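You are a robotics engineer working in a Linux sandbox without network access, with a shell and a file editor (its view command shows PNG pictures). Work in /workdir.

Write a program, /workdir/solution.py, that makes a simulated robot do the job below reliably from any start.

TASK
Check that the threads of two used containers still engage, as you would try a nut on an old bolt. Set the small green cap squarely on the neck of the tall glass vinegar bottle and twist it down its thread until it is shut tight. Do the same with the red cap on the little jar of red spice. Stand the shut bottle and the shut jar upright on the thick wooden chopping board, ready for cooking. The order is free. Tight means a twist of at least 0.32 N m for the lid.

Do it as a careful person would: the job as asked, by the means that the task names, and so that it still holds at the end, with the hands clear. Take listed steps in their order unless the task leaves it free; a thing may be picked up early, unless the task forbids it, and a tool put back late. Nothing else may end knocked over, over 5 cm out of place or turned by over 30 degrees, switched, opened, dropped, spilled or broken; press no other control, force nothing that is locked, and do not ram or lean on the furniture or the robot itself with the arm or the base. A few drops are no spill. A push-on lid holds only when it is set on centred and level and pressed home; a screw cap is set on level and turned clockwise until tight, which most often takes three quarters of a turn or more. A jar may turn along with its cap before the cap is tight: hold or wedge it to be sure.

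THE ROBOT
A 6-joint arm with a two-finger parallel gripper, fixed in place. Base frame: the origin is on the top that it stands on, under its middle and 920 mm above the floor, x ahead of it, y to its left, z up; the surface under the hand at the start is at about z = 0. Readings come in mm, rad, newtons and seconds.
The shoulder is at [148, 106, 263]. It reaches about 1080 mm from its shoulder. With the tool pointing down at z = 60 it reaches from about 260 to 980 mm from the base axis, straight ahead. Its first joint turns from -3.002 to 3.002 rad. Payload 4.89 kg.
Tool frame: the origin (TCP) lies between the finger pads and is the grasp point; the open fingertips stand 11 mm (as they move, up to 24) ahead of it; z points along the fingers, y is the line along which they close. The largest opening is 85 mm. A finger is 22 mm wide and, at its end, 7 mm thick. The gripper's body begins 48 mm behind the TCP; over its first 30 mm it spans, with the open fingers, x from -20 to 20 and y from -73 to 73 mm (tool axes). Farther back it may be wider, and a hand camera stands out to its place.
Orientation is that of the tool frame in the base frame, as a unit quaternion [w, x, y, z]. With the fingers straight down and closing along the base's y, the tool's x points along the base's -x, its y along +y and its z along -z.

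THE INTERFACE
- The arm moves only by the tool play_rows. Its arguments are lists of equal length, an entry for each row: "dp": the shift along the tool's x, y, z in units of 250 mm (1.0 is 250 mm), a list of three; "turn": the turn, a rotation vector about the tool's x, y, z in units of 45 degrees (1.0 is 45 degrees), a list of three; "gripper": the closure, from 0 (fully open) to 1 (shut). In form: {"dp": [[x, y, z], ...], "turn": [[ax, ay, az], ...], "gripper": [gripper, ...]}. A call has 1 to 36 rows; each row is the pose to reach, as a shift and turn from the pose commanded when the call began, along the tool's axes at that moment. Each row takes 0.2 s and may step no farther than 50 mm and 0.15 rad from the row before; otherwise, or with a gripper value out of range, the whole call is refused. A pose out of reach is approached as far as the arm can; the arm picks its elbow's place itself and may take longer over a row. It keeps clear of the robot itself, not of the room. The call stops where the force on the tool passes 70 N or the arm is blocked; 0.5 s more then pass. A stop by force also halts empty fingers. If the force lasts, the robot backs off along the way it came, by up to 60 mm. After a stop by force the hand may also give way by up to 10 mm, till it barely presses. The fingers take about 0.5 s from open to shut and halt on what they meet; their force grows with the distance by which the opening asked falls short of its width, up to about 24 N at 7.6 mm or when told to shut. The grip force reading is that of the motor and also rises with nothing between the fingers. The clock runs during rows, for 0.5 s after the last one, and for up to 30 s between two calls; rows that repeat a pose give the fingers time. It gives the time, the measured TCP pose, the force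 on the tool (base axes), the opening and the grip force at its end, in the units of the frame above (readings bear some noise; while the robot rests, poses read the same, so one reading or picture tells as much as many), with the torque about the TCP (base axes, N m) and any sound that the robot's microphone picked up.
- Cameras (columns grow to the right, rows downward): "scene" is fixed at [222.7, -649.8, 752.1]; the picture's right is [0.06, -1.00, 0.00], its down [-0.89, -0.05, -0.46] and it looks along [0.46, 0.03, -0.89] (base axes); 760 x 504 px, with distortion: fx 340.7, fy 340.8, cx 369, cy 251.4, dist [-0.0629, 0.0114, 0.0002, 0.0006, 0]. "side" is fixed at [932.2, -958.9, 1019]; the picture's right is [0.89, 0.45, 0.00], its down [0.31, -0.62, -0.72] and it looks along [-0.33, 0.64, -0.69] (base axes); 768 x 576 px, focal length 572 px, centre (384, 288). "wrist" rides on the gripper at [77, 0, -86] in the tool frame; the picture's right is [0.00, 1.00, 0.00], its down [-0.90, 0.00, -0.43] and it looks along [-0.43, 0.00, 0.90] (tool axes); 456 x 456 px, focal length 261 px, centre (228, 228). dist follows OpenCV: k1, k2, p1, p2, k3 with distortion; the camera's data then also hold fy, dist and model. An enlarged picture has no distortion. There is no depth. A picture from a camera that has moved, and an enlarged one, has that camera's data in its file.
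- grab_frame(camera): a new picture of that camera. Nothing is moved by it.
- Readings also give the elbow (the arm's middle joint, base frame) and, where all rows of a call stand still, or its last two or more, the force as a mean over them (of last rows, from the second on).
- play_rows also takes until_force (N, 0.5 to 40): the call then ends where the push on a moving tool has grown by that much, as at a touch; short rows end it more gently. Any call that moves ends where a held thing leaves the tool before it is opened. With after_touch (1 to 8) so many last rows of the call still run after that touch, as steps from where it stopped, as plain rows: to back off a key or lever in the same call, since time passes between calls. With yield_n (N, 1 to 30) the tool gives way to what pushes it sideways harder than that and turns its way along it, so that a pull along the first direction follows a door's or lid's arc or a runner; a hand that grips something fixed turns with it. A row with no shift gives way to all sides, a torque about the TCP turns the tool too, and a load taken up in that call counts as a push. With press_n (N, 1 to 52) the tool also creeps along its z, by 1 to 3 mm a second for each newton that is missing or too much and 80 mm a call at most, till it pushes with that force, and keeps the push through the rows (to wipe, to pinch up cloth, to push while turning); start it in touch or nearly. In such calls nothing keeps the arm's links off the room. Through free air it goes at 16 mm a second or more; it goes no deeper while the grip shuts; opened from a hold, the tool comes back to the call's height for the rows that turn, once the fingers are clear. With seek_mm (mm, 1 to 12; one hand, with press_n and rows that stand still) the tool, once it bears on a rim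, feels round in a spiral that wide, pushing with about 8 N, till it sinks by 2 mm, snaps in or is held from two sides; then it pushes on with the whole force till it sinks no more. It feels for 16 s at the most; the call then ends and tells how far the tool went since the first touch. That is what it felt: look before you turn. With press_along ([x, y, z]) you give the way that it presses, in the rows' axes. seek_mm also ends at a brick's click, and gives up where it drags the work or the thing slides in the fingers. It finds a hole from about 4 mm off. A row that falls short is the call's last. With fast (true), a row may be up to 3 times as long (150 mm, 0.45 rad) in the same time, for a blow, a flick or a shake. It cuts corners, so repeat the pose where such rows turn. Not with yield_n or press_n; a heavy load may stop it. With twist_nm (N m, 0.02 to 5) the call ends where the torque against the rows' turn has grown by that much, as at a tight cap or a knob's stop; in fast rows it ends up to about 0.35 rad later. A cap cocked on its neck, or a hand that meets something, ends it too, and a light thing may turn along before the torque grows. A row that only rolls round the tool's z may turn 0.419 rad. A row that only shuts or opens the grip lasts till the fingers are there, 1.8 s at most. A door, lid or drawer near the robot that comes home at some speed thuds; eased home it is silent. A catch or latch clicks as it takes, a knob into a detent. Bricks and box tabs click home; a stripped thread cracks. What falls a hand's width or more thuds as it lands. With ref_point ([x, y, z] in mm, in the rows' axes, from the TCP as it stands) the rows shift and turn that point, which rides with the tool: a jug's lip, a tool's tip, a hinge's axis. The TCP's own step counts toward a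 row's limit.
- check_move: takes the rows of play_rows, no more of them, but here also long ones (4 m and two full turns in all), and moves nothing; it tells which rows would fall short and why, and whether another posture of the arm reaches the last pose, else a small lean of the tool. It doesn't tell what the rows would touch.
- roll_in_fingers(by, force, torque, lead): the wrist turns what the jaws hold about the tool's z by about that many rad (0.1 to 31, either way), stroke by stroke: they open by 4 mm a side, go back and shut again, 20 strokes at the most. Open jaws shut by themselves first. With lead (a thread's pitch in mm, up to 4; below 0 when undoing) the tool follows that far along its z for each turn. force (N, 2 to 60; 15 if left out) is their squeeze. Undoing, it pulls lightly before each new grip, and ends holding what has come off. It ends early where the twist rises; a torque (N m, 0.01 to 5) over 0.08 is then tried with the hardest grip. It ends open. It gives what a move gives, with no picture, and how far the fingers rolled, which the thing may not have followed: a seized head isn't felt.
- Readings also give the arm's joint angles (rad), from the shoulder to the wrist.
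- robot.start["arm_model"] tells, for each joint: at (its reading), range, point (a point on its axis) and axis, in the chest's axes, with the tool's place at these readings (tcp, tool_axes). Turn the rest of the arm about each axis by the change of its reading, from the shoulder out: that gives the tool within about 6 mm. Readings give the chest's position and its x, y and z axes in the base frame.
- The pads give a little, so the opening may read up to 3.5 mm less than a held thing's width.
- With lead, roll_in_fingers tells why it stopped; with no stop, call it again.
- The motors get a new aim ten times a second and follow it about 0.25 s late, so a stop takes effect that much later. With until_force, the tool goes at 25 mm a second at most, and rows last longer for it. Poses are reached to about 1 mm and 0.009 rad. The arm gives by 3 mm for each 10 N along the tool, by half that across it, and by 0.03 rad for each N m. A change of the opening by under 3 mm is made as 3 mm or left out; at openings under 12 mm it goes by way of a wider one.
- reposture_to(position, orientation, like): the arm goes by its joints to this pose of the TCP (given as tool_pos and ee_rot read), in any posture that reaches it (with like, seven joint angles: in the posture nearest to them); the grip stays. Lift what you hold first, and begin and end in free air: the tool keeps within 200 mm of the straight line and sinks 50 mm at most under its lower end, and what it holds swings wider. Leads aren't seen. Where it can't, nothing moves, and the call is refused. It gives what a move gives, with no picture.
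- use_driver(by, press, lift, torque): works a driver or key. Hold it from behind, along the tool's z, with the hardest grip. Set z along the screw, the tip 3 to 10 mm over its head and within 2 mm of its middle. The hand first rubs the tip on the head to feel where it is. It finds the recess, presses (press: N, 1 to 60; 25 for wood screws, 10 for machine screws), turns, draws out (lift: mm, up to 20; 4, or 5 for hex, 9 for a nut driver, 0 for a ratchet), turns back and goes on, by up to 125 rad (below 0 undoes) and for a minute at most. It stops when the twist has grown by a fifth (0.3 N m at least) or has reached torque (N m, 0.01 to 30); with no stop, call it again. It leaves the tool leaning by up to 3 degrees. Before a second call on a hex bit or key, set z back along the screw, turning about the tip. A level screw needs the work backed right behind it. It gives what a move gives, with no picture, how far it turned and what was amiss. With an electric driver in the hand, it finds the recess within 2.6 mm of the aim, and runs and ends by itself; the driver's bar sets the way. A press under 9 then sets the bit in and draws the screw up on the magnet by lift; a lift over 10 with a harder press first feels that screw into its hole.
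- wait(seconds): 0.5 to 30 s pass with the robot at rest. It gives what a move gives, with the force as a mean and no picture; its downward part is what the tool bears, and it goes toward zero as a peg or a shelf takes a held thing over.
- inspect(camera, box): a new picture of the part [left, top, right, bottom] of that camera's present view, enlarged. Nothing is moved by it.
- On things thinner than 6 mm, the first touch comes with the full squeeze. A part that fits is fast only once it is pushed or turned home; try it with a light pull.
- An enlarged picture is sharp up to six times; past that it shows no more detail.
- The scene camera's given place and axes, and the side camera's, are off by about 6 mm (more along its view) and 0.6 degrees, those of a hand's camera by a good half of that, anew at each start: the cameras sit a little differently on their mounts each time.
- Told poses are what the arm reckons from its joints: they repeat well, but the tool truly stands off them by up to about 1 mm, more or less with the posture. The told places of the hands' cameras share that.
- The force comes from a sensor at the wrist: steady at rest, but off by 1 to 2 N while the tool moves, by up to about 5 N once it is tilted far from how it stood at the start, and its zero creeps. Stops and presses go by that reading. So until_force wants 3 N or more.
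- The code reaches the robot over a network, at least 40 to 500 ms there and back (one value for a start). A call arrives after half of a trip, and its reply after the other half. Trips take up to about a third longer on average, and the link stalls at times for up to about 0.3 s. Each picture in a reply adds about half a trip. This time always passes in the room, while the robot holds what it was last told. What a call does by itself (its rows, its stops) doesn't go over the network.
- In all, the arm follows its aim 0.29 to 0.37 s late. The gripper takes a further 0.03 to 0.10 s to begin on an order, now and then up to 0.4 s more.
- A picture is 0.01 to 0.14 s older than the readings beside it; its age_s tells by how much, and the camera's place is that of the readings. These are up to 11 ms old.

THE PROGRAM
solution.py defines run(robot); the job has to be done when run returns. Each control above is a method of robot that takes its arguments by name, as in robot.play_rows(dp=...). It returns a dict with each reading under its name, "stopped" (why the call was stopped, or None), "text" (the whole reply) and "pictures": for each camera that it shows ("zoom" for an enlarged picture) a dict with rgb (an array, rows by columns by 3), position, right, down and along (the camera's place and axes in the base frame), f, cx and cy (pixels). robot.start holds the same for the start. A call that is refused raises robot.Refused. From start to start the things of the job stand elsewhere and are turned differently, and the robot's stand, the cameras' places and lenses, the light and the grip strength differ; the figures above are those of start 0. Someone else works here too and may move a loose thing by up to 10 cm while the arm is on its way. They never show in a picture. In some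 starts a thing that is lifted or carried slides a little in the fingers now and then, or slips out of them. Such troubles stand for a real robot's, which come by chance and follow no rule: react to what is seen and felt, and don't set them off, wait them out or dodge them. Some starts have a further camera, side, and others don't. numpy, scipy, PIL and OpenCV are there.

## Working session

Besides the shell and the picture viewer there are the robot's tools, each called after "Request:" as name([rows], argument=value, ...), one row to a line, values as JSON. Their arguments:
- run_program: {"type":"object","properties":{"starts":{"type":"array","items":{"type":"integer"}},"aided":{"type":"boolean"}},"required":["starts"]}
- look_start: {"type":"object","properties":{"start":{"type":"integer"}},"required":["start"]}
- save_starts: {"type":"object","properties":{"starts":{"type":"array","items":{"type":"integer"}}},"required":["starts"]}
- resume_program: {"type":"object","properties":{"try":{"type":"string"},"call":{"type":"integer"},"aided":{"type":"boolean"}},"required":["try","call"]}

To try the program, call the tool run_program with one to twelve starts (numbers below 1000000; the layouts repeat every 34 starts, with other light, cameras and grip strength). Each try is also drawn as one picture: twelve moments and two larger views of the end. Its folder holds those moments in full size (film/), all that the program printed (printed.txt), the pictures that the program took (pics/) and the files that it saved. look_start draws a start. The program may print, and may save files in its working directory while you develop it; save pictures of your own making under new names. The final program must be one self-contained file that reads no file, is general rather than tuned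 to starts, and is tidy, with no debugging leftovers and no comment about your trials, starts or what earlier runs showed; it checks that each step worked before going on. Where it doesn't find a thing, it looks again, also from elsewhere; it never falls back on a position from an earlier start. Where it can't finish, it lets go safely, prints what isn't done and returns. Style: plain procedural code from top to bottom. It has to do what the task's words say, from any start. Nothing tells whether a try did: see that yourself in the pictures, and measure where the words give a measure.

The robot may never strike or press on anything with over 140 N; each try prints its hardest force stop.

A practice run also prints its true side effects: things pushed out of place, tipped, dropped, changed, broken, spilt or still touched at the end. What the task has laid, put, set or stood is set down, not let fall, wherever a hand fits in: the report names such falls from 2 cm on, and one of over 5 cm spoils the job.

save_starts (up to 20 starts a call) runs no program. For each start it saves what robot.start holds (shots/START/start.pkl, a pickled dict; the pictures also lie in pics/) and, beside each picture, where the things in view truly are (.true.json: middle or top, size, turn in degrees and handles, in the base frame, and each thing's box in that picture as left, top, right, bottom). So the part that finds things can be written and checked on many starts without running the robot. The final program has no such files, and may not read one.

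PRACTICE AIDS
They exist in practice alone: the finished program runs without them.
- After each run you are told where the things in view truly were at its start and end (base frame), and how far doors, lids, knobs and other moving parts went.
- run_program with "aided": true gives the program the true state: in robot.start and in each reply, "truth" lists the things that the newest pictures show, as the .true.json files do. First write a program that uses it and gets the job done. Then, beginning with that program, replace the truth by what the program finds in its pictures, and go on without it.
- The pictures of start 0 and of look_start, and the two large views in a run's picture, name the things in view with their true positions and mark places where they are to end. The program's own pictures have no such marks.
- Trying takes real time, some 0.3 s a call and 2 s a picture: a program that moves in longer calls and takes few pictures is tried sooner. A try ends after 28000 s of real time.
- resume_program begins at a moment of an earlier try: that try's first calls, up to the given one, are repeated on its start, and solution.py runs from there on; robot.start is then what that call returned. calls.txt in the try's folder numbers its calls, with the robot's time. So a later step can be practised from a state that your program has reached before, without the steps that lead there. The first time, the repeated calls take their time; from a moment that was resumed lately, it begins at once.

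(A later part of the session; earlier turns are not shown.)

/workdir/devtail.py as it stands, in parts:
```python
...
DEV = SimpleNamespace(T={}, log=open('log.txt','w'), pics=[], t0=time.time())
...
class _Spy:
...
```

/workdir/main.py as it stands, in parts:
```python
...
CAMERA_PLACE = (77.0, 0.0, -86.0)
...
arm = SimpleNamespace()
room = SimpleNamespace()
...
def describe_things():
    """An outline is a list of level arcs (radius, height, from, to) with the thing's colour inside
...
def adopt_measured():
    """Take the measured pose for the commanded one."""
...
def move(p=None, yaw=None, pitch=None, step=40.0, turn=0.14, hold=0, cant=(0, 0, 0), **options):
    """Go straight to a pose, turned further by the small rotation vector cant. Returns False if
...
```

View /workdir/sheet.png

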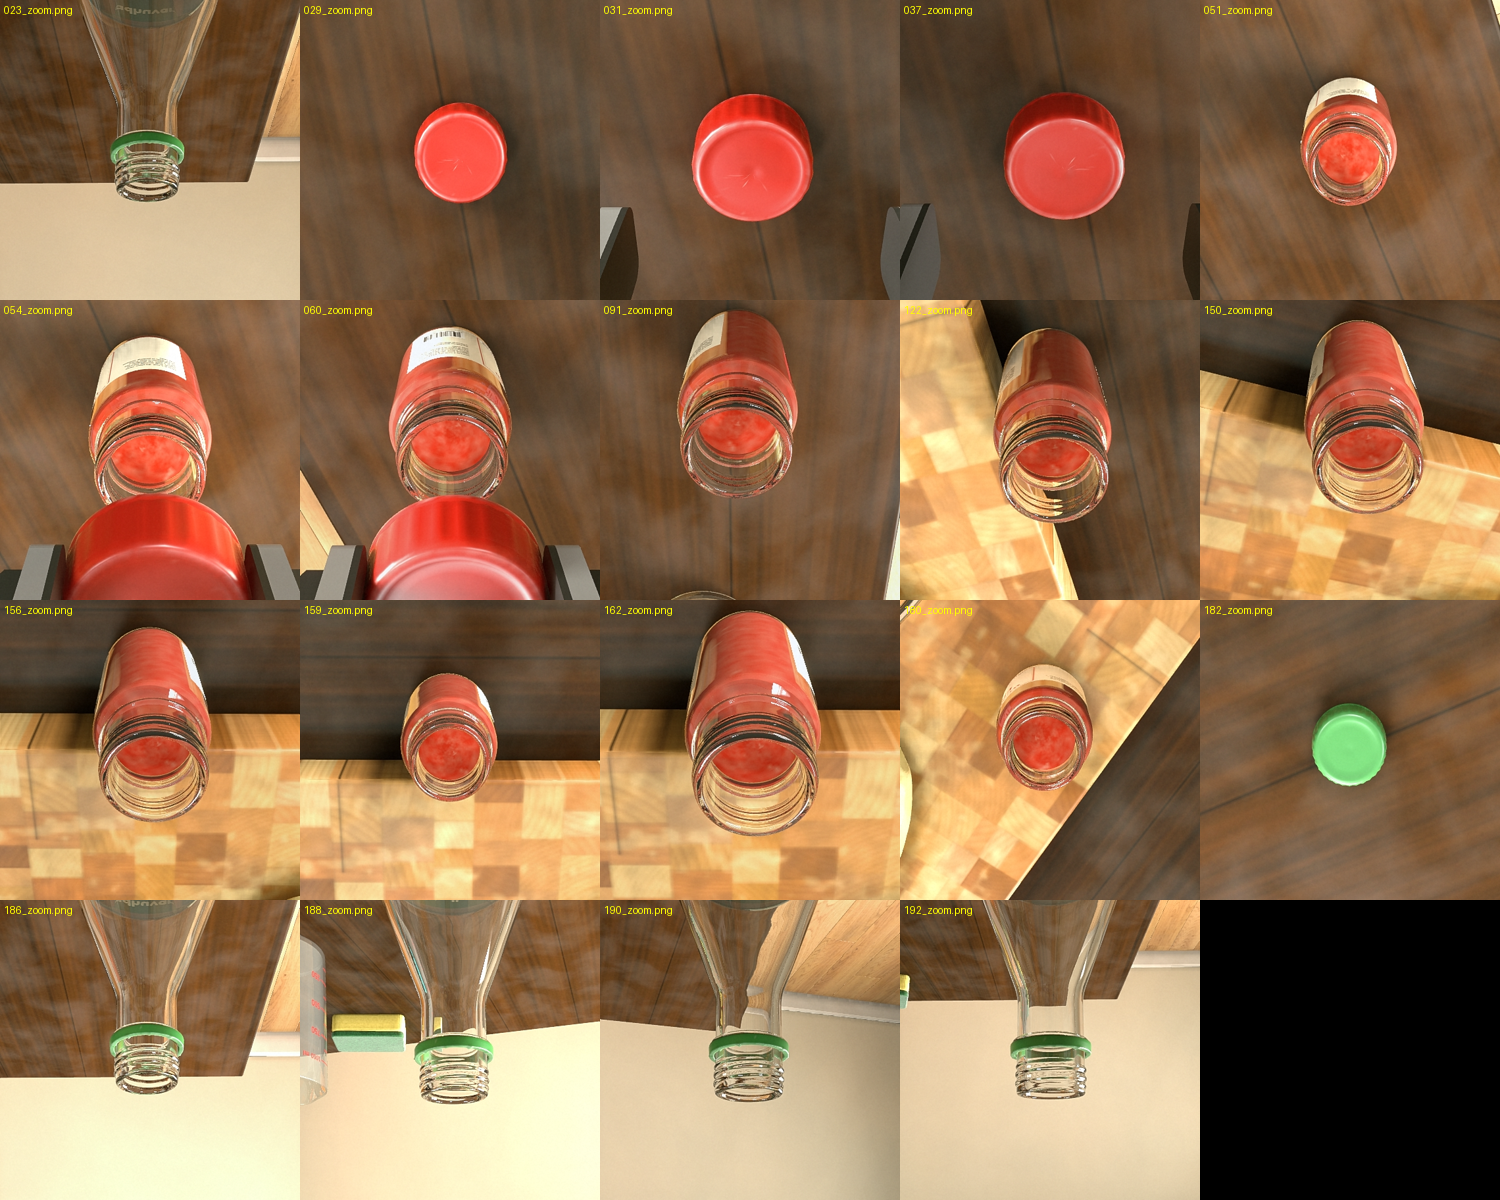

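```bash
cd /workdir && sed -n 48,74p runs/039_start115/calls.txt | tr '\n' ';'; cat > solution.py <<'EOF'
def show(tag, r):
    print(tag, r['time_s'], r['tool_pos'], 'gap', r['finger_gap'], 'F', r['ft_force'], 'M', r['moment'], [(t['name'][:3], t['centre'], t['tilt'], t['yaw']) for t in r.get('truth', []) if t['name'] in ('lid', 'spice jar') and abs(t['centre'][1] - 12) < 90], r['stopped'], r['text'][-150:])
def run(robot):
    show('start', robot.start)
    z = [[0, 0, 0]]
    show('pic', {**robot.start, **robot.grab_frame(camera='wrist')})
EOF
```

```text
48 74.7 s inspect;49 76.2 s play_rows;50 77.4 s play_rows;51 78.6 s play_rows;52 79.8 s play_rows;53 81.4 s wait;54 83.9 s play_rows;55 85.1 s play_rows;56 86.2 s play_rows;57 87.4 s play_rows;58 88.6 s play_rows;59 90.5 s wait;60 92.4 s play_rows;61 93.9 s play_rows;62 98.7 s play_rows;63 102.4 s play_rows;64 104.5 s play_rows;65 105.7 s play_rows;66 107.2 s play_rows;67 108.2 s play_rows;68 109.3 s play_rows;69 110.3 s play_rows;70 112.5 s play_rows;71 113.6 s play_rows;72 114.8 s play_rows;73 115.0 s inspect;74 116.2 s play_rows;
```

Request:
resume_program(try="039_start115", call=60, aided=true)

```text
start 115: the program ran to its end; ended at 93 s after 1 calls; force stops 0; side effects: spice jar/cap is still touched; picture: runs/040_start115/film.png
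truly, at the start (base frame, mm): vinegar bottle middle [1027.0, -16.0, 117.0], turned 85.0 degrees; spice jar middle [844.0, 12.0, 50.0], turned -18.0 degrees; chopping board middle [422.0, -460.0, 20.0], turned 180.0 degrees; peeled potato middle [569.0, -340.0, 63.0], turned -161.0 degrees
truly, at the end (base frame, mm): vinegar bottle middle [1027.0, -16.0, 117.0], turned 85.0 degrees; spice jar middle [844.0, 12.0, 50.0], turned -18.0 degrees; chopping board middle [422.0, -460.0, 20.0], turned 180.0 degrees; lid middle [846.0, 12.0, 109.0], turned -12.0 degrees; lid middle [780.0, -100.0, 9.0], turned 180.0 degrees; cloth drawer middle [850.0, -110.0, -139.0], slid to 0.0 (shut 0.0, open 350.0)
truly, parts that move: cloth drawer slides from 0 (shut) to 350 (open) mm: 0 at the start, 0 to 0 on the way, 0 at the end
start 92.4 [846.0, 12.4, 124.9] gap 39.3 F [0.0, -0.5, 0.8] M [0.05, 0.0, 0.04] [('spi', [844.0, 12.0, 50.0], 0, -18.0), ('lid', [846.0, 12.0, 109.0], 0, -12.0)] stopped in row 6: the force on the tool changed by as much as was asked; the commanded pose now lies on the row's line, as far along as the tool got ]
stopped in row 6: the force on the tool changed by as much as was asked; the commanded pose now lies on the row's line, as far along as the tool got
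pic 92.4 [846.0, 12.4, 124.9] gap 39.3 F [0.0, -0.5, 0.8] M [0.05, 0.0, 0.04] [('spi', [844.0, 12.0, 50.0], 0, -18.0), ('lid', [846.0, 12.0, 109.0], 0, -12.0)] None taken
```

```bash
cd /workdir && cat main.py devtail.py > solution.py && cat >> solution.py <<'EOF'

def show(tag):
    r = arm.reply
    print(tag, r['time_s'], r['tool_pos'], 'gap', r['finger_gap'], 'F', r['ft_force'], 'M', r['moment'], [(n[:3], t['centre'], t['tilt'], t['yaw']) for n, t in DEV.T.items() if n in ('red cap', 'spice jar')], r['stopped'])
def run(robot):
    robot = _Spy(robot)
    arm.robot, arm.reply, arm.held = robot, robot.start, None
    arm.closure, arm.surveys, arm.camera_place = 1.0, 0, np.array(CAMERA_PLACE)
    adopt_measured(); describe_things(); arm.held = room.things[0]
    show('start')
    for i in range(3): arm.reply = robot.wait(seconds=1.0); show('wait')
    move(); show('still')
    move(arm.p + [0, 0, 8]); show('up')
    for i in range(3): arm.reply = robot.wait(seconds=1.0); show('wait')
EOF
```

```text
(no output)
```

Request:
resume_program(try="039_start115", call=59, aided=true)

```text
start 115: the program ran to its end; ended at 103 s after 8 calls; force stops 0; side effects: spice jar/cap is still touched; picture: runs/041_start115/film.png
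truly, at the start (base frame, mm): vinegar bottle middle [1027.0, -16.0, 117.0], turned 85.0 degrees; spice jar middle [844.0, 12.0, 50.0], turned -18.0 degrees; chopping board middle [422.0, -460.0, 20.0], turned 180.0 degrees; peeled potato middle [569.0, -340.0, 63.0], turned -161.0 degrees
truly, at the end (base frame, mm): vinegar bottle middle [1027.0, -16.0, 117.0], turned 85.0 degrees; spice jar middle [844.0, 12.0, 50.0], turned -18.0 degrees; chopping board middle [422.0, -460.0, 20.0], turned 180.0 degrees; lid middle [846.0, 12.0, 123.0], turned -12.0 degrees; lid middle [780.0, -100.0, 9.0], turned 180.0 degrees; cloth drawer middle [850.0, -110.0, -139.0], slid to 0.0 (shut 0.0, open 350.0)
truly, parts that move: cloth drawer slides from 0 (shut) to 350 (open) mm: 0 at the start, 0 to 0 on the way, 0 at the end
start 90.5 [845.8, 12.4, 130.7] gap 39.3 F [-0.4, -0.3, -0.2] M [0.05, -0.03, 0.02] [('spi', [844.0, 12.0, 50.0], 0, -18.0), ('red', [846.0, 12.0, 115.0], 0, -12.0)] None
wait 92.1 [845.8, 12.4, 130.7] gap 39.3 F [-0.3, -0.4, -0.2] M [0.07, -0.02, 0.02] [('spi', [844.0, 12.0, 50.0], 0, -18.0), ('red', [846.0, 12.0, 115.0], 0, -12.0)] None
wait 93.8 [845.8, 12.4, 130.7] gap 39.3 F [-0.5, -0.2, -0.3] M [0.03, -0.05, 0.02] [('spi', [844.0, 12.0, 50.0], 0, -18.0), ('red', [846.0, 12.0, 115.0], 0, -12.0)] None
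wait 95.5 [845.8, 12.4, 130.7] gap 39.3 F [-0.6, -0.1, -0.3] M [0.03, -0.05, 0.02] [('spi', [844.0, 12.0, 50.0], 0, -18.0), ('red', [846.0, 12.0, 115.0], 0, -12.0)] None
still 96.5 [845.8, 12.4, 130.7] gap 39.3 F [-0.7, -0.3, 0.1] M [0.05, -0.08, 0.02] [('spi', [844.0, 12.0, 50.0], 0, -18.0), ('red', [846.0, 12.0, 115.0], 0, -12.0)] None
up 97.5 [845.9, 12.4, 139.0] gap 39.3 F [-0.5, 0.1, -0.5] M [-0.02, -0.07, 0.01] [('spi', [844.0, 12.0, 50.0], 0, -18.0), ('red', [846.0, 12.0, 123.0], 0, -12.0)] None
wait 99.2 [845.9, 12.4, 139.0] gap 39.3 F [-0.5, 0.0, -0.1] M [-0.01, -0.08, 0.01] [('spi', [844.0, 12.0, 50.0], 0, -18.0), ('red', [846.0, 12.0, 123.0], 0, -12.0)] None
wait 100.9 [845.9, 12.4, 139.0] gap 39.3 F [-0.2, -0.2, -0.4] M [0.03, -0.02, 0.01] [('spi', [844.0, 12.0, 50.0], 0, -18.0), ('red', [846.0, 12.0, 123.0], 0, -12.0)] None
wait 102.6 [845.9, 12.4, 139.0] gap 39.3 F [-0.2, -0.3, -0.8] M [0.04, -0.03, 0.01] [('spi', [844.0, 12.0, 50.0], 0, -18.0), ('red', [846.0, 12.0, 123.0], 0, -12.0)] None
```

Request:
resume_program(try="039_start115", call=53, aided=true)

```text
start 115: the program ran to its end; ended at 93 s after 8 calls; force stops 0; side effects: spice jar/cap is still touched; picture: runs/042_start115/film.png
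truly, at the start (base frame, mm): vinegar bottle middle [1027.0, -16.0, 117.0], turned 85.0 degrees; spice jar middle [844.0, 12.0, 50.0], turned -18.0 degrees; chopping board middle [422.0, -460.0, 20.0], turned 180.0 degrees; peeled potato middle [569.0, -340.0, 63.0], turned -161.0 degrees
truly, at the end (base frame, mm): vinegar bottle middle [1027.0, -16.0, 117.0], turned 85.0 degrees; spice jar middle [844.0, 12.0, 50.0], turned -18.0 degrees; chopping board middle [422.0, -460.0, 20.0], turned 180.0 degrees; lid middle [845.0, 11.0, 130.0], turned -12.0 degrees; lid middle [780.0, -100.0, 9.0], turned 180.0 degrees; cloth drawer middle [850.0, -110.0, -139.0], slid to 0.0 (shut 0.0, open 350.0)
truly, parts that move: cloth drawer slides from 0 (shut) to 350 (open) mm: 0 at the start, 0 to 0 on the way, 0 at the end
start 81.4 [845.2, 12.2, 138.4] gap 39.3 F [-0.3, -0.8, 0.9] M [0.1, -0.05, 0.02] [('spi', [844.0, 12.0, 50.0], 0, -18.0), ('red', [845.0, 12.0, 123.0], 0, -12.0)] None
wait 83.1 [845.0, 11.3, 138.3] gap 39.3 F [0.0, -0.2, 0.2] M [0.02, -0.01, 0.03] [('spi', [844.0, 12.0, 50.0], 0, -18.0), ('red', [845.0, 11.0, 122.0], 0, -12.0)] None
wait 84.8 [845.0, 11.3, 138.3] gap 39.3 F [-0.2, -0.2, 0.2] M [0.01, -0.04, 0.03] [('spi', [844.0, 12.0, 50.0], 0, -18.0), ('red', [845.0, 11.0, 122.0], 0, -12.0)] None
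wait 86.4 [845.0, 11.3, 138.3] gap 39.3 F [-0.2, 0.0, 0.5] M [-0.01, -0.04, 0.04] [('spi', [844.0, 12.0, 50.0], 0, -18.0), ('red', [845.0, 11.0, 122.0], 0, -12.0)] None
still 87.4 [845.0, 11.3, 138.3] gap 39.3 F [-0.3, 0.0, 0.2] M [-0.01, -0.05, 0.03] [('spi', [844.0, 12.0, 50.0], 0, -18.0), ('red', [845.0, 11.0, 122.0], 0, -12.0)] None
up 88.4 [845.1, 11.4, 146.1] gap 39.3 F [-0.7, -0.2, -0.3] M [0.04, -0.08, 0.01] [('spi', [844.0, 12.0, 50.0], 0, -18.0), ('red', [845.0, 11.0, 130.0], 0, -12.0)] None
wait 90.1 [845.1, 11.4, 145.9] gap 39.3 F [-0.5, 0.0, -0.2] M [0.01, -0.06, 0.01] [('spi', [844.0, 12.0, 50.0], 0, -18.0), ('red', [845.0, 11.0, 130.0], 0, -12.0)] None
wait 91.8 [845.1, 11.4, 145.9] gap 39.3 F [-0.6, 0.0, 0.0] M [0.02, -0.08, 0.02] [('spi', [844.0, 12.0, 50.0], 0, -18.0), ('red', [845.0, 11.0, 130.0], 0, -12.0)] None
wait 93.4 [845.1, 11.4, 145.9] gap 39.3 F [-0.6, 0.1, -0.1] M [0.0, -0.08, 0.02] [('spi', [844.0, 12.0, 50.0], 0, -18.0), ('red', [845.0, 11.0, 130.0], 0, -12.0)] None
```

```bash
cd /workdir && wc -l main.py && sed -n 1,420p main.py
```

```text
1140 main.py
"""Screw the caps onto the spice jar and the vinegar bottle and stand both on the chopping board.

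Everything is found with the wrist camera. The fingers run each cap down its thread. The last
twist is given with the palm, whose push holds the glass on the table; the narrow jar is wedged
against the side of the board as well. Lengths are in mm, angles in rad, forces in N.
"""
from types import SimpleNamespace

import cv2
import numpy as np
from scipy.spatial.transform import Rotation

# The robot
CAMERA_PLACE = (77.0, 0.0, -86.0)
CAMERA_TILT = np.radians(25.4)
CAMERA_F, CAMERA_SIZE = 261.0, 456
FULL_GAP = 85.0
PALM = 48.0             # behind the TCP
FINGERTIP = 24.0        # ahead of the TCP, with the fingers shut
ROLL = 2.9              # how far the wrist rolls either way
UPRIGHT_REACH = 890.0   # farther out the hand has to lean
TRAVEL_Z = 335.0
SURVEY = [((400, -330, 470), -1.57, 0.0), ((400, -200, 470), -0.3, 0.0), ((430, 60, 470), 0.0, 0.0),
          ((640, 60, 470), 0.0, 0.2), ((600, -170, 470), 0.0, 0.1), ((790, -150, 470), 0.0, 0.4),
          ((820, 60, 470), 0.0, 0.45)]

# The job
BOARD_LENGTH, BOARD_DEPTH, BOARD_TOP = 440.0, 429.0, 40.0
CAP_HEIGHT = 18.0
THREAD_DROP = 3.0       # how far a cap sinks from the start of its thread to its seat
HOVER = 19.0            # glass is carried this close above what it stands on
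PALM_PUSH, WEDGE_PUSH = 51.0, 16.0
PALM_CANT = 0.035       # the palm bears on the side of the cap away from the board, so the jar cannot tip
PINCH = (2.0, 0.0, 20.0)                # where in the tool's frame a cap is held to be turned over
PINCH_PITCHES = (np.pi / 6, -np.pi / 3)  # a quarter turn that keeps the camera off the table
TIGHT = 0.44            # N m, with a margin over the 0.32 asked for
ATTEMPTS, TWISTS = 8, 3  # tries for a vessel, and of them with the palm

# A plan of the work top
CELL = 3.0
GRID_X, GRID_Y = np.meshgrid(np.arange(0.0, 1260, CELL), np.arange(-750.0, 300, CELL))

arm = SimpleNamespace()
room = SimpleNamespace()


class Setback(Exception):
    """A step did not turn out as it should."""


class Hitch(Setback):
    """A setback after which it is still known where everything stands."""


# ---------------------------------------------------------------- the things

def redness(rgb):
    r, g, b = np.moveaxis(cv2.GaussianBlur(rgb.astype(np.float32), (0, 0), 0.8), 2, 0)
    return np.minimum(r - g, r - 2 * g + b) / (r + 20)


def greenness(rgb):
    r, g, b = np.moveaxis(cv2.GaussianBlur(rgb.astype(np.float32), (0, 0), 0.8), 2, 0)
    return np.maximum((g - np.maximum(r, b)) / (g + 20), -0.1)


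def describe_things():
    """An outline is a list of level arcs (radius, height, from, to) with the thing's colour inside
    (outside for a negative radius). Their degrees count both ways from the side facing the camera.
    A far grip is the hand's lean, the height that it aims at and how far short of that the TCP stays."""
    def thing(**facts):
        return SimpleNamespace(xy=None, foot=0.0, guesses=[], capped=False, tight=False, twists=0,
                               fallen=False, axis=None, **facts)

    def cap(**facts):
        return thing(height=CAP_HEIGHT, weight=0.0, grip_z=25.5, far_grip=(0.52, 10.0, 20.0), least_share=0.75, **facts)

    red = cap(name="red cap", tint=redness, least_tint=0.27, radius=19.6, width=39,
              outline=[(19.7, 0, 0, 80), (19.3, 17.3, 100, 180)])
    green = cap(name="green cap", tint=greenness, least_tint=0.08, radius=15.8, width=31.5,
                outline=[(15.8, 0, 0, 80), (15.2, 17.6, 100, 180)])
    room.jar = thing(name="spice jar", cap=red, tint=redness, radius=21.5, width=43, height=104.0, weight=1.5,
                     grip_z=70.0, far_grip=(0.6, 73.0, 5.0), look_z=175.0, screw_push=15, slack=10, wedged=True,
                     outline=[(14.6, 75.5, 115, 180), (16.2, 101.5, 0, 52), (21.2, 73, 60, 108)], least_share=0.62,
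                     capped_outline=[(19.3, 103.3, 92, 180), (21.4, 73, 48, 72)])
    room.bottle = thing(name="vinegar bottle", cap=green, tint=greenness, radius=33.0, width=31, height=237.0, weight=7.3,
                        grip_z=228.0, far_grip=(0.87, 214.0, 5.0), look_z=295.0, screw_push=4, slack=4, wedged=False,
                        outline=[(15.9, 213, 0, 104), (-13.7, 215.9, 0, 80)], least_share=0.72,
                        capped_outline=[(15.8, 219, 0, 80), (15.2, 236.6, 100, 180)])
    room.things = [red, green, room.jar, room.bottle]
    room.board = None
    room.clutter = []


def others(thing):
    """The other things that stand in a known place."""
    return [t for t in room.things if t is not thing and t is not arm.held and t.xy is not None]


def heading(angle):
    return np.array([np.cos(angle), np.sin(angle)])


def at(xy, z):
    return np.array([xy[0], xy[1], z], float)


# ---------------------------------------------------------------- moving

def orient(yaw, pitch=0.0):
    """The tool's axes: fingers down, leaning outward by pitch, turned by yaw about the vertical."""
    return Rotation.from_euler("yz", [-pitch, yaw]).as_matrix() @ np.diag([-1.0, 1.0, -1.0])


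def middle_yaw(xy):
    """The yaw at which the wrist's roll is in the middle of its range."""
    x, y = xy[0] - 60, xy[1]
    return np.arctan2(y, x) - np.arcsin(134 / np.hypot(x, y))


def measured():
    w, x, y, z = arm.reply["ee_rot"]
    return np.array(arm.reply["tool_pos"], float), Rotation.from_quat([x, y, z, w]).as_matrix()


def adopt_measured():
    """Take the measured pose for the commanded one."""
    arm.p, arm.axes = measured()
    axes, joints = arm.axes, arm.reply["joint angles"]
    yaw = np.arctan2(-axes[0, 1], axes[1, 1])
    arm.yaw = yaw + 2 * np.pi * np.round((joints[0] - joints[-1] - yaw) / (2 * np.pi))
    arm.pitch = np.arctan2(axes[:2, 2] @ heading(yaw), -axes[2, 2])


def move(p=None, yaw=None, pitch=None, step=40.0, turn=0.14, hold=0, cant=(0, 0, 0), **options):
    """Go straight to a pose, turned further by the small rotation vector cant. Returns False if
    the move ended early."""
    begin = np.r_[arm.p, arm.yaw, arm.pitch]
    end = np.r_[arm.p if p is None else p, arm.yaw if yaw is None else yaw, arm.pitch if pitch is None else pitch]
    change = end - begin
    count = int(np.ceil(max(1, np.linalg.norm(change[:3]) / step, np.linalg.norm(change[3:]) / turn)))
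    rows = [begin + change * min(1, (i + 1) / count) for i in range(count + hold)]
    per_call = min(36, int(3 / turn))
    for first in range(0, len(rows), per_call):
        part = rows[first:first + per_call]
        frames = [Rotation.from_rotvec(cant).as_matrix() @ orient(*row[3:]) for row in part]
        arm.reply = arm.robot.play_rows(
            dp=[(arm.axes.T @ (row[:3] - arm.p) / 250).tolist() for row in part],
            turn=[(Rotation.from_matrix(arm.axes.T @ frame).as_rotvec() / (np.pi / 4)).tolist() for frame in frames],
            gripper=[arm.closure] * len(part), **options)
        arm.p, (arm.yaw, arm.pitch), arm.axes = part[-1][:3], part[-1][3:], frames[-1]
        if arm.reply["stopped"] or "out of reach" in arm.reply["text"]:
            adopt_measured()
            if arm.held and "left the tool" in arm.reply["text"]:
                raise Setback(f"the {arm.held.name} slipped out of the fingers")
            return False
    return True


def go(p, yaw=None, pitch=None, **options):
    """A move through free air that has to arrive."""
    yaw, pitch = arm.yaw if yaw is None else yaw, arm.pitch if pitch is None else pitch
    for _ in range(3):
        if not move(p, yaw, pitch, **options):
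            raise Setback(f"a move fell short ({arm.reply['stopped'] or 'out of reach'})")
        place, axes = measured()
        askew = Rotation.from_matrix(axes.T @ orient(yaw, pitch)).magnitude()
        if np.abs(place - arm.p).max() < 1.5 and askew < 0.016:
            return
        adopt_measured()


def go_exactly(p):
    go(p, hold=1)
    for _ in range(3):
        miss = p[:2] - measured()[0][:2]
        if np.linalg.norm(miss) < 0.3:
            return
        move(arm.p + at(miss, 0), hold=1)


def roll(yaw):
    if not move(yaw=yaw, turn=0.4, hold=2):
        raise Setback("the wrist could not turn")


def rise():
    if arm.p[2] < TRAVEL_Z - 5:
        go(at(arm.p, TRAVEL_Z) if arm.pitch < 0.1 else arm.p - orient(arm.yaw, arm.pitch)[:, 2] * 200)


def travel(p, yaw, pitch=0.0):
    """Go over the top of everything to a pose."""
    rise()
    go(at(p, max(p[2], TRAVEL_Z)), yaw, pitch, hold=1)
    if p[2] < TRAVEL_Z:
        go(p, hold=1)


def feel(way, force=4, step=2):
    """Creep along a way. Returns whether the hand, or what it holds, met something."""
    return not move(arm.p + way, step=step, until_force=force)


def set_gap(gap):
    arm.closure = float(np.clip(1 - gap / FULL_GAP, 0, 1))
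    arm.reply = arm.robot.play_rows(dp=[[0, 0, 0]], turn=[[0, 0, 0]], gripper=[arm.closure])


# ---------------------------------------------------------------- seeing

def project(camera, points):
    d = np.asarray(points, float) - camera["position"]
    depth = np.maximum(d @ camera["along"], 1e-3)
    return (camera["cx"] + camera["f"] * (d @ camera["right"]) / depth,
            camera["cy"] + camera["f"] * (d @ camera["down"]) / depth)


def take_picture(aim=None, half_width=None):
    """A wrist picture, enlarged round a point if one is given. The camera's place is reckoned
    from the tool's, so that what is measured in the picture fits the arm's own readings."""
    place, axes = measured()
    s, c = np.sin(CAMERA_TILT), np.cos(CAMERA_TILT)
    camera = dict(position=place + axes @ arm.camera_place, right=axes[:, 1], down=axes @ [-c, 0, -s],
                  along=axes @ [-s, 0, c], f=CAMERA_F, cx=CAMERA_SIZE / 2, cy=CAMERA_SIZE / 2)
    half = CAMERA_SIZE if aim is None else max(38, int(CAMERA_F * half_width / np.linalg.norm(aim - camera["position"]) * 1.15))
    if 2 * half >= CAMERA_SIZE:
        shot = arm.robot.grab_frame(camera="wrist")["pictures"]["wrist"]
    else:
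        left, top = (int(np.clip(v - half, 0, CAMERA_SIZE - 2 * half)) for v in project(camera, aim))
        shot = arm.robot.inspect(camera="wrist", box=[left, top, left + 2 * half, top + 2 * half])["pictures"]["zoom"]
    camera.update({key: shot[key] for key in ("rgb", "f", "cx", "cy")})
    return camera


def sample(picture, image, points):
    """The image's values where a two-dimensional array of points appears in the picture."""
    u, v = project(picture, points)
    return cv2.remap(image, (u - 0.5).astype(np.float32), (v - 0.5).astype(np.float32), cv2.INTER_LINEAR)


def from_above(picture, image, z):
    return sample(picture, image, np.dstack([GRID_X, GRID_Y, np.full_like(GRID_X, z)]))


def in_view(picture, z):
    """The cells of the plan that the picture shows at this height, clear of the fingers."""
    v, u = np.mgrid[:picture["rgb"].shape[0], :picture["rgb"].shape[1]]
    across, down = (u - picture["cx"]) / picture["f"], (v - picture["cy"]) / picture["f"]
    free = down < 0.03 if arm.held else (down < 0.13) | ((np.abs(across) < 0.33) & (down < 0.65))
    return cv2.erode(from_above(picture, free.astype(np.float32), z), np.ones((9, 9))) > 0.99


def mosaic(pictures, z):
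    seen = [in_view(picture, z)[..., None] for picture in pictures]
    total = sum(from_above(picture, picture["rgb"], z).astype(np.float32) * s for picture, s in zip(pictures, seen))
    return (total / np.maximum(sum(seen), 1)).astype(np.float32), sum(seen)[..., 0] > 0


def cell_of(xy):
    return (np.clip(np.round((xy[..., 1] - GRID_Y[0, 0]) / CELL).astype(int), 0, GRID_Y.shape[0] - 1),
            np.clip(np.round((xy[..., 0] - GRID_X[0, 0]) / CELL).astype(int), 0, GRID_X.shape[1] - 1))


def outline_contrast(picture, tint, outline, foot, centres, margin):
    """For each centre, the step in colour across the outline at points all along it."""
    facing = np.arctan2(*(picture["position"][:2] - centres).T[::-1])[:, None]
    steps = []
    for radius, z, first, last in outline:
        angles = np.radians(np.arange(first + 4, last, 8.0))
        angles = facing + np.r_[angles, -angles]
        inside, outside = (sample(picture, tint, np.dstack([centres[:, :1] + r * np.cos(angles),
                                                            centres[:, 1:] + r * np.sin(angles),
                                                            np.full_like(angles, foot + z)]))
                           for r in (abs(radius - margin), abs(radius + margin)))
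        steps.append(inside - outside)
    return np.hstack(steps)


def square_of(xy, reach, step):
    a = np.arange(-reach, reach + step / 2, step)
    return np.stack(np.meshgrid(xy[0] + a, xy[1] + a), -1).reshape(-1, 2)


def mid_height(outline):
    return np.mean([arc[1] for arc in outline])


def fit_outline(picture, tint, outline, foot, xy, reach):
    """Where within reach of xy the outline fits best, and the share of it that shows there.
    Its size may vary a little, since the camera sits nearer or farther than it is told to."""
    middle = mid_height(outline)
    distance = np.linalg.norm(picture["position"] - at(xy, foot + middle))

    def best(image, centres, shifts, margin, bounds):
        sized = [[(r * size, middle + (z - middle) * size, first, last) for r, z, first, last in outline]
                 for size in 1 + shifts / distance]
        scores = np.array([np.clip(outline_contrast(picture, image, arcs, foot, centres, margin), *bounds).mean(1) for arcs in sized])
        size, centre = np.unravel_index(scores.argmax(), scores.shape)
        return centres[centre], sized[size]

    xy, _ = best(tint, square_of(xy, reach, max(1.0, reach / 70)), np.array([-9, 0, 9]), 1.5, (-0.1, 0.2))
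    smooth = cv2.GaussianBlur(tint, (0, 0), 0.5 * picture["f"] / distance)
    xy, arcs = best(smooth, square_of(xy, 2.1, 0.1), np.arange(-16, 17, 2), 0.8, (-1, 1))
    return xy, float((outline_contrast(picture, tint, arcs, foot, xy[None], 1.5) > 0.07).mean())


def blot_out(picture, image, thing, margin, bottom, top):
    """Wipe a thing, between two heights over its foot, from an image."""
    points = np.array([at(thing.xy + (thing.radius + margin) * heading(a), thing.foot + z)
                       for a in np.arange(0, 6.28, 0.4) for z in (bottom, top)])
    if ((points - picture["position"]) @ picture["along"]).min() > 30:
        cv2.fillConvexPoly(image, cv2.convexHull(np.stack(project(picture, points), 1).astype(np.int32)), float(np.median(image)))


def patch_of(cap, reach):
    """The least rectangle round the patch of a cap's colour, whichever way the cap lies, as its
    middle, its sides and the direction of the first side. None if there is no such patch."""
    z = cap.foot + (CAP_HEIGHT / 2 if cap.axis is None else cap.radius)
    picture = take_picture(at(cap.xy, z), reach + 35)
    tint = cap.tint(picture["rgb"])
    for other in others(cap) if reach > 50 else []:
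        blot_out(picture, tint, other, 2, 0, min(other.height, 130))
    a = np.arange(-reach - 35, reach + 35, 0.5)
    x, y = np.meshgrid(cap.xy[0] + a, cap.xy[1] + a)
    coloured = (sample(picture, tint, np.dstack([x, y, np.full_like(x, z)])) > cap.least_tint).astype(np.uint8)
    coloured = cv2.morphologyEx(cv2.morphologyEx(coloured, cv2.MORPH_CLOSE, np.ones((5, 5))), cv2.MORPH_OPEN, np.ones((3, 3)))
    boxes = [cv2.minAreaRect(contour) for contour in cv2.findContours(coloured, cv2.RETR_EXTERNAL, cv2.CHAIN_APPROX_SIMPLE)[0]]
    patches = [(cap.xy + a[0] + np.multiply(middle, 0.5), np.multiply(sides, 0.5), np.radians(angle)) for middle, sides, angle in boxes]
    longest = cap.width + 20 + 20 * np.linalg.norm(picture["position"][:2] - cap.xy) / (picture["position"][2] - z)
    patches = [patch for patch in patches if patch[1].min() > CAP_HEIGHT - 5 and cap.width - 6 < patch[1].max() < longest]
    return min(patches, key=lambda patch: np.linalg.norm(patch[0] - cap.xy), default=None)


def sight(thing, reach, least_share=None):
    """Look for a thing within reach of where it is thought to be. Returns its place or None."""
    if thing.fallen:
        patch = patch_of(thing, reach)
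        return patch and patch[0]
    outline = thing.capped_outline if thing.capped else thing.outline
    picture = take_picture(at(thing.xy, thing.foot + mid_height(outline)), reach + 28)
    tint = thing.tint(picture["rgb"])
    for other in others(thing) if reach > 50 else []:
        blot_out(picture, tint, other, 2, 0, min(other.height, 130))
    xy, share = fit_outline(picture, tint, outline, thing.foot, thing.xy, reach)
    return xy if share > (least_share or thing.least_share) else None


def ring_kernel(inner, outer):
    a = np.arange(-14, 15) * CELL
    r = np.hypot(*np.meshgrid(a, a))
    kernel = ((r >= inner) & (r <= outer)).astype(np.float32)
    return kernel / kernel.sum()


def likely_places(pictures, masks, z, kernel):
    """Places, best first, at which the pictures agree on a patch of colour at this height."""
    total, views = np.zeros(GRID_X.shape), np.zeros(GRID_X.shape)
    for picture, mask in zip(pictures, masks):
        seen = in_view(picture, z)
        total += seen * np.sqrt(np.clip(cv2.filter2D(from_above(picture, mask, z), -1, kernel), 0, 1))
        views += seen
    score = np.where((views >= 2) & (GRID_X > 200), total / (views + 0.3), 0) ** 2
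    places = []
    while len(places) < 3 and score.max() > 0.2:
        best = np.unravel_index(score.argmax(), score.shape)
        places.append((float(score[best]), np.array([GRID_X[best], GRID_Y[best]])))
        score[np.hypot(GRID_X - GRID_X[best], GRID_Y - GRID_Y[best]) < 45] = 0
    return places


def guess_place(thing, pictures, masks):
    """Keep the likeliest places of a thing, on the table or on the board."""
    if thing is room.bottle and not thing.capped:
        z, kernel = 215, 2.5 * (ring_kernel(9, 18) - ring_kernel(24, 33))
    elif thing is room.jar:
        z, kernel = 90 if thing.capped else 68, ring_kernel(0, 19)
    else:
        r = thing.cap.radius if thing.capped else thing.radius
        z, kernel = thing.height - 8, ring_kernel(0, r - 2) - ring_kernel(r + 7, r + 16)
    found = [(score, xy, foot) for foot in (0.0, BOARD_TOP)
             for score, xy in likely_places(pictures, masks, foot + z, kernel)
             if (board_distance(xy) < 0) == (foot > 0)]
    thing.guesses = [guess[1:] for guess in sorted(found, key=lambda guess: -guess[0])]
    thing.xy, thing.foot = thing.guesses.pop(0) if thing.guesses else (None, 0.0)


def find_board(pictures):
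    """The board's rough place: a rectangle more yellow than what lies round its front half."""
    plan, seen = mosaic(pictures, BOARD_TOP)
    yellow = np.clip(plan[..., 1] - plan[..., 2], 0, 70)
    a = np.arange(-110, 111) * CELL
    x, y = np.meshgrid(a, a)
    best = (0.0, None, None)
    for angle in np.radians(np.arange(-45, 46, 3.0)):
        along, out = x * np.cos(angle) + y * np.sin(angle), y * np.cos(angle) - x * np.sin(angle)
        beyond = np.maximum(np.abs(along) - BOARD_LENGTH / 2, out - BOARD_DEPTH / 2)
        means = []
        for band in ((beyond > -30) & (beyond < 0), (beyond > 0) & (beyond < 30)):
            kernel = (band & (out > 0)).astype(np.float32)
            shown = cv2.filter2D(seen.astype(np.float32), -1, kernel, borderType=cv2.BORDER_CONSTANT)
            means.append(np.where(shown > 0.8 * kernel.sum(), cv2.filter2D(yellow, -1, kernel) / np.maximum(shown, 1), np.nan))
        score = np.nan_to_num(means[0] - means[1])
        cell = np.unravel_index(score.argmax(), score.shape)
        if score[cell] > best[0]:
            best = (score[cell], np.array([GRID_X[cell], GRID_Y[cell]]), angle)
    if best[0] < 10:
        raise Setback("the chopping board is not in sight")
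    room.board = SimpleNamespace(front=best[1] + BOARD_DEPTH / 2 * heading(best[2] + np.pi / 2), angle=best[2])


def by_board(along, out):
    """A point given along the board's front edge and outward from it."""
    board = room.board
    return (board.front + np.multiply.outer(along, heading(board.angle))
            + np.multiply.outer(out, heading(board.angle + np.pi / 2)))


def board_distance(xy):
    d = xy - by_board(0, -BOARD_DEPTH / 2)
```

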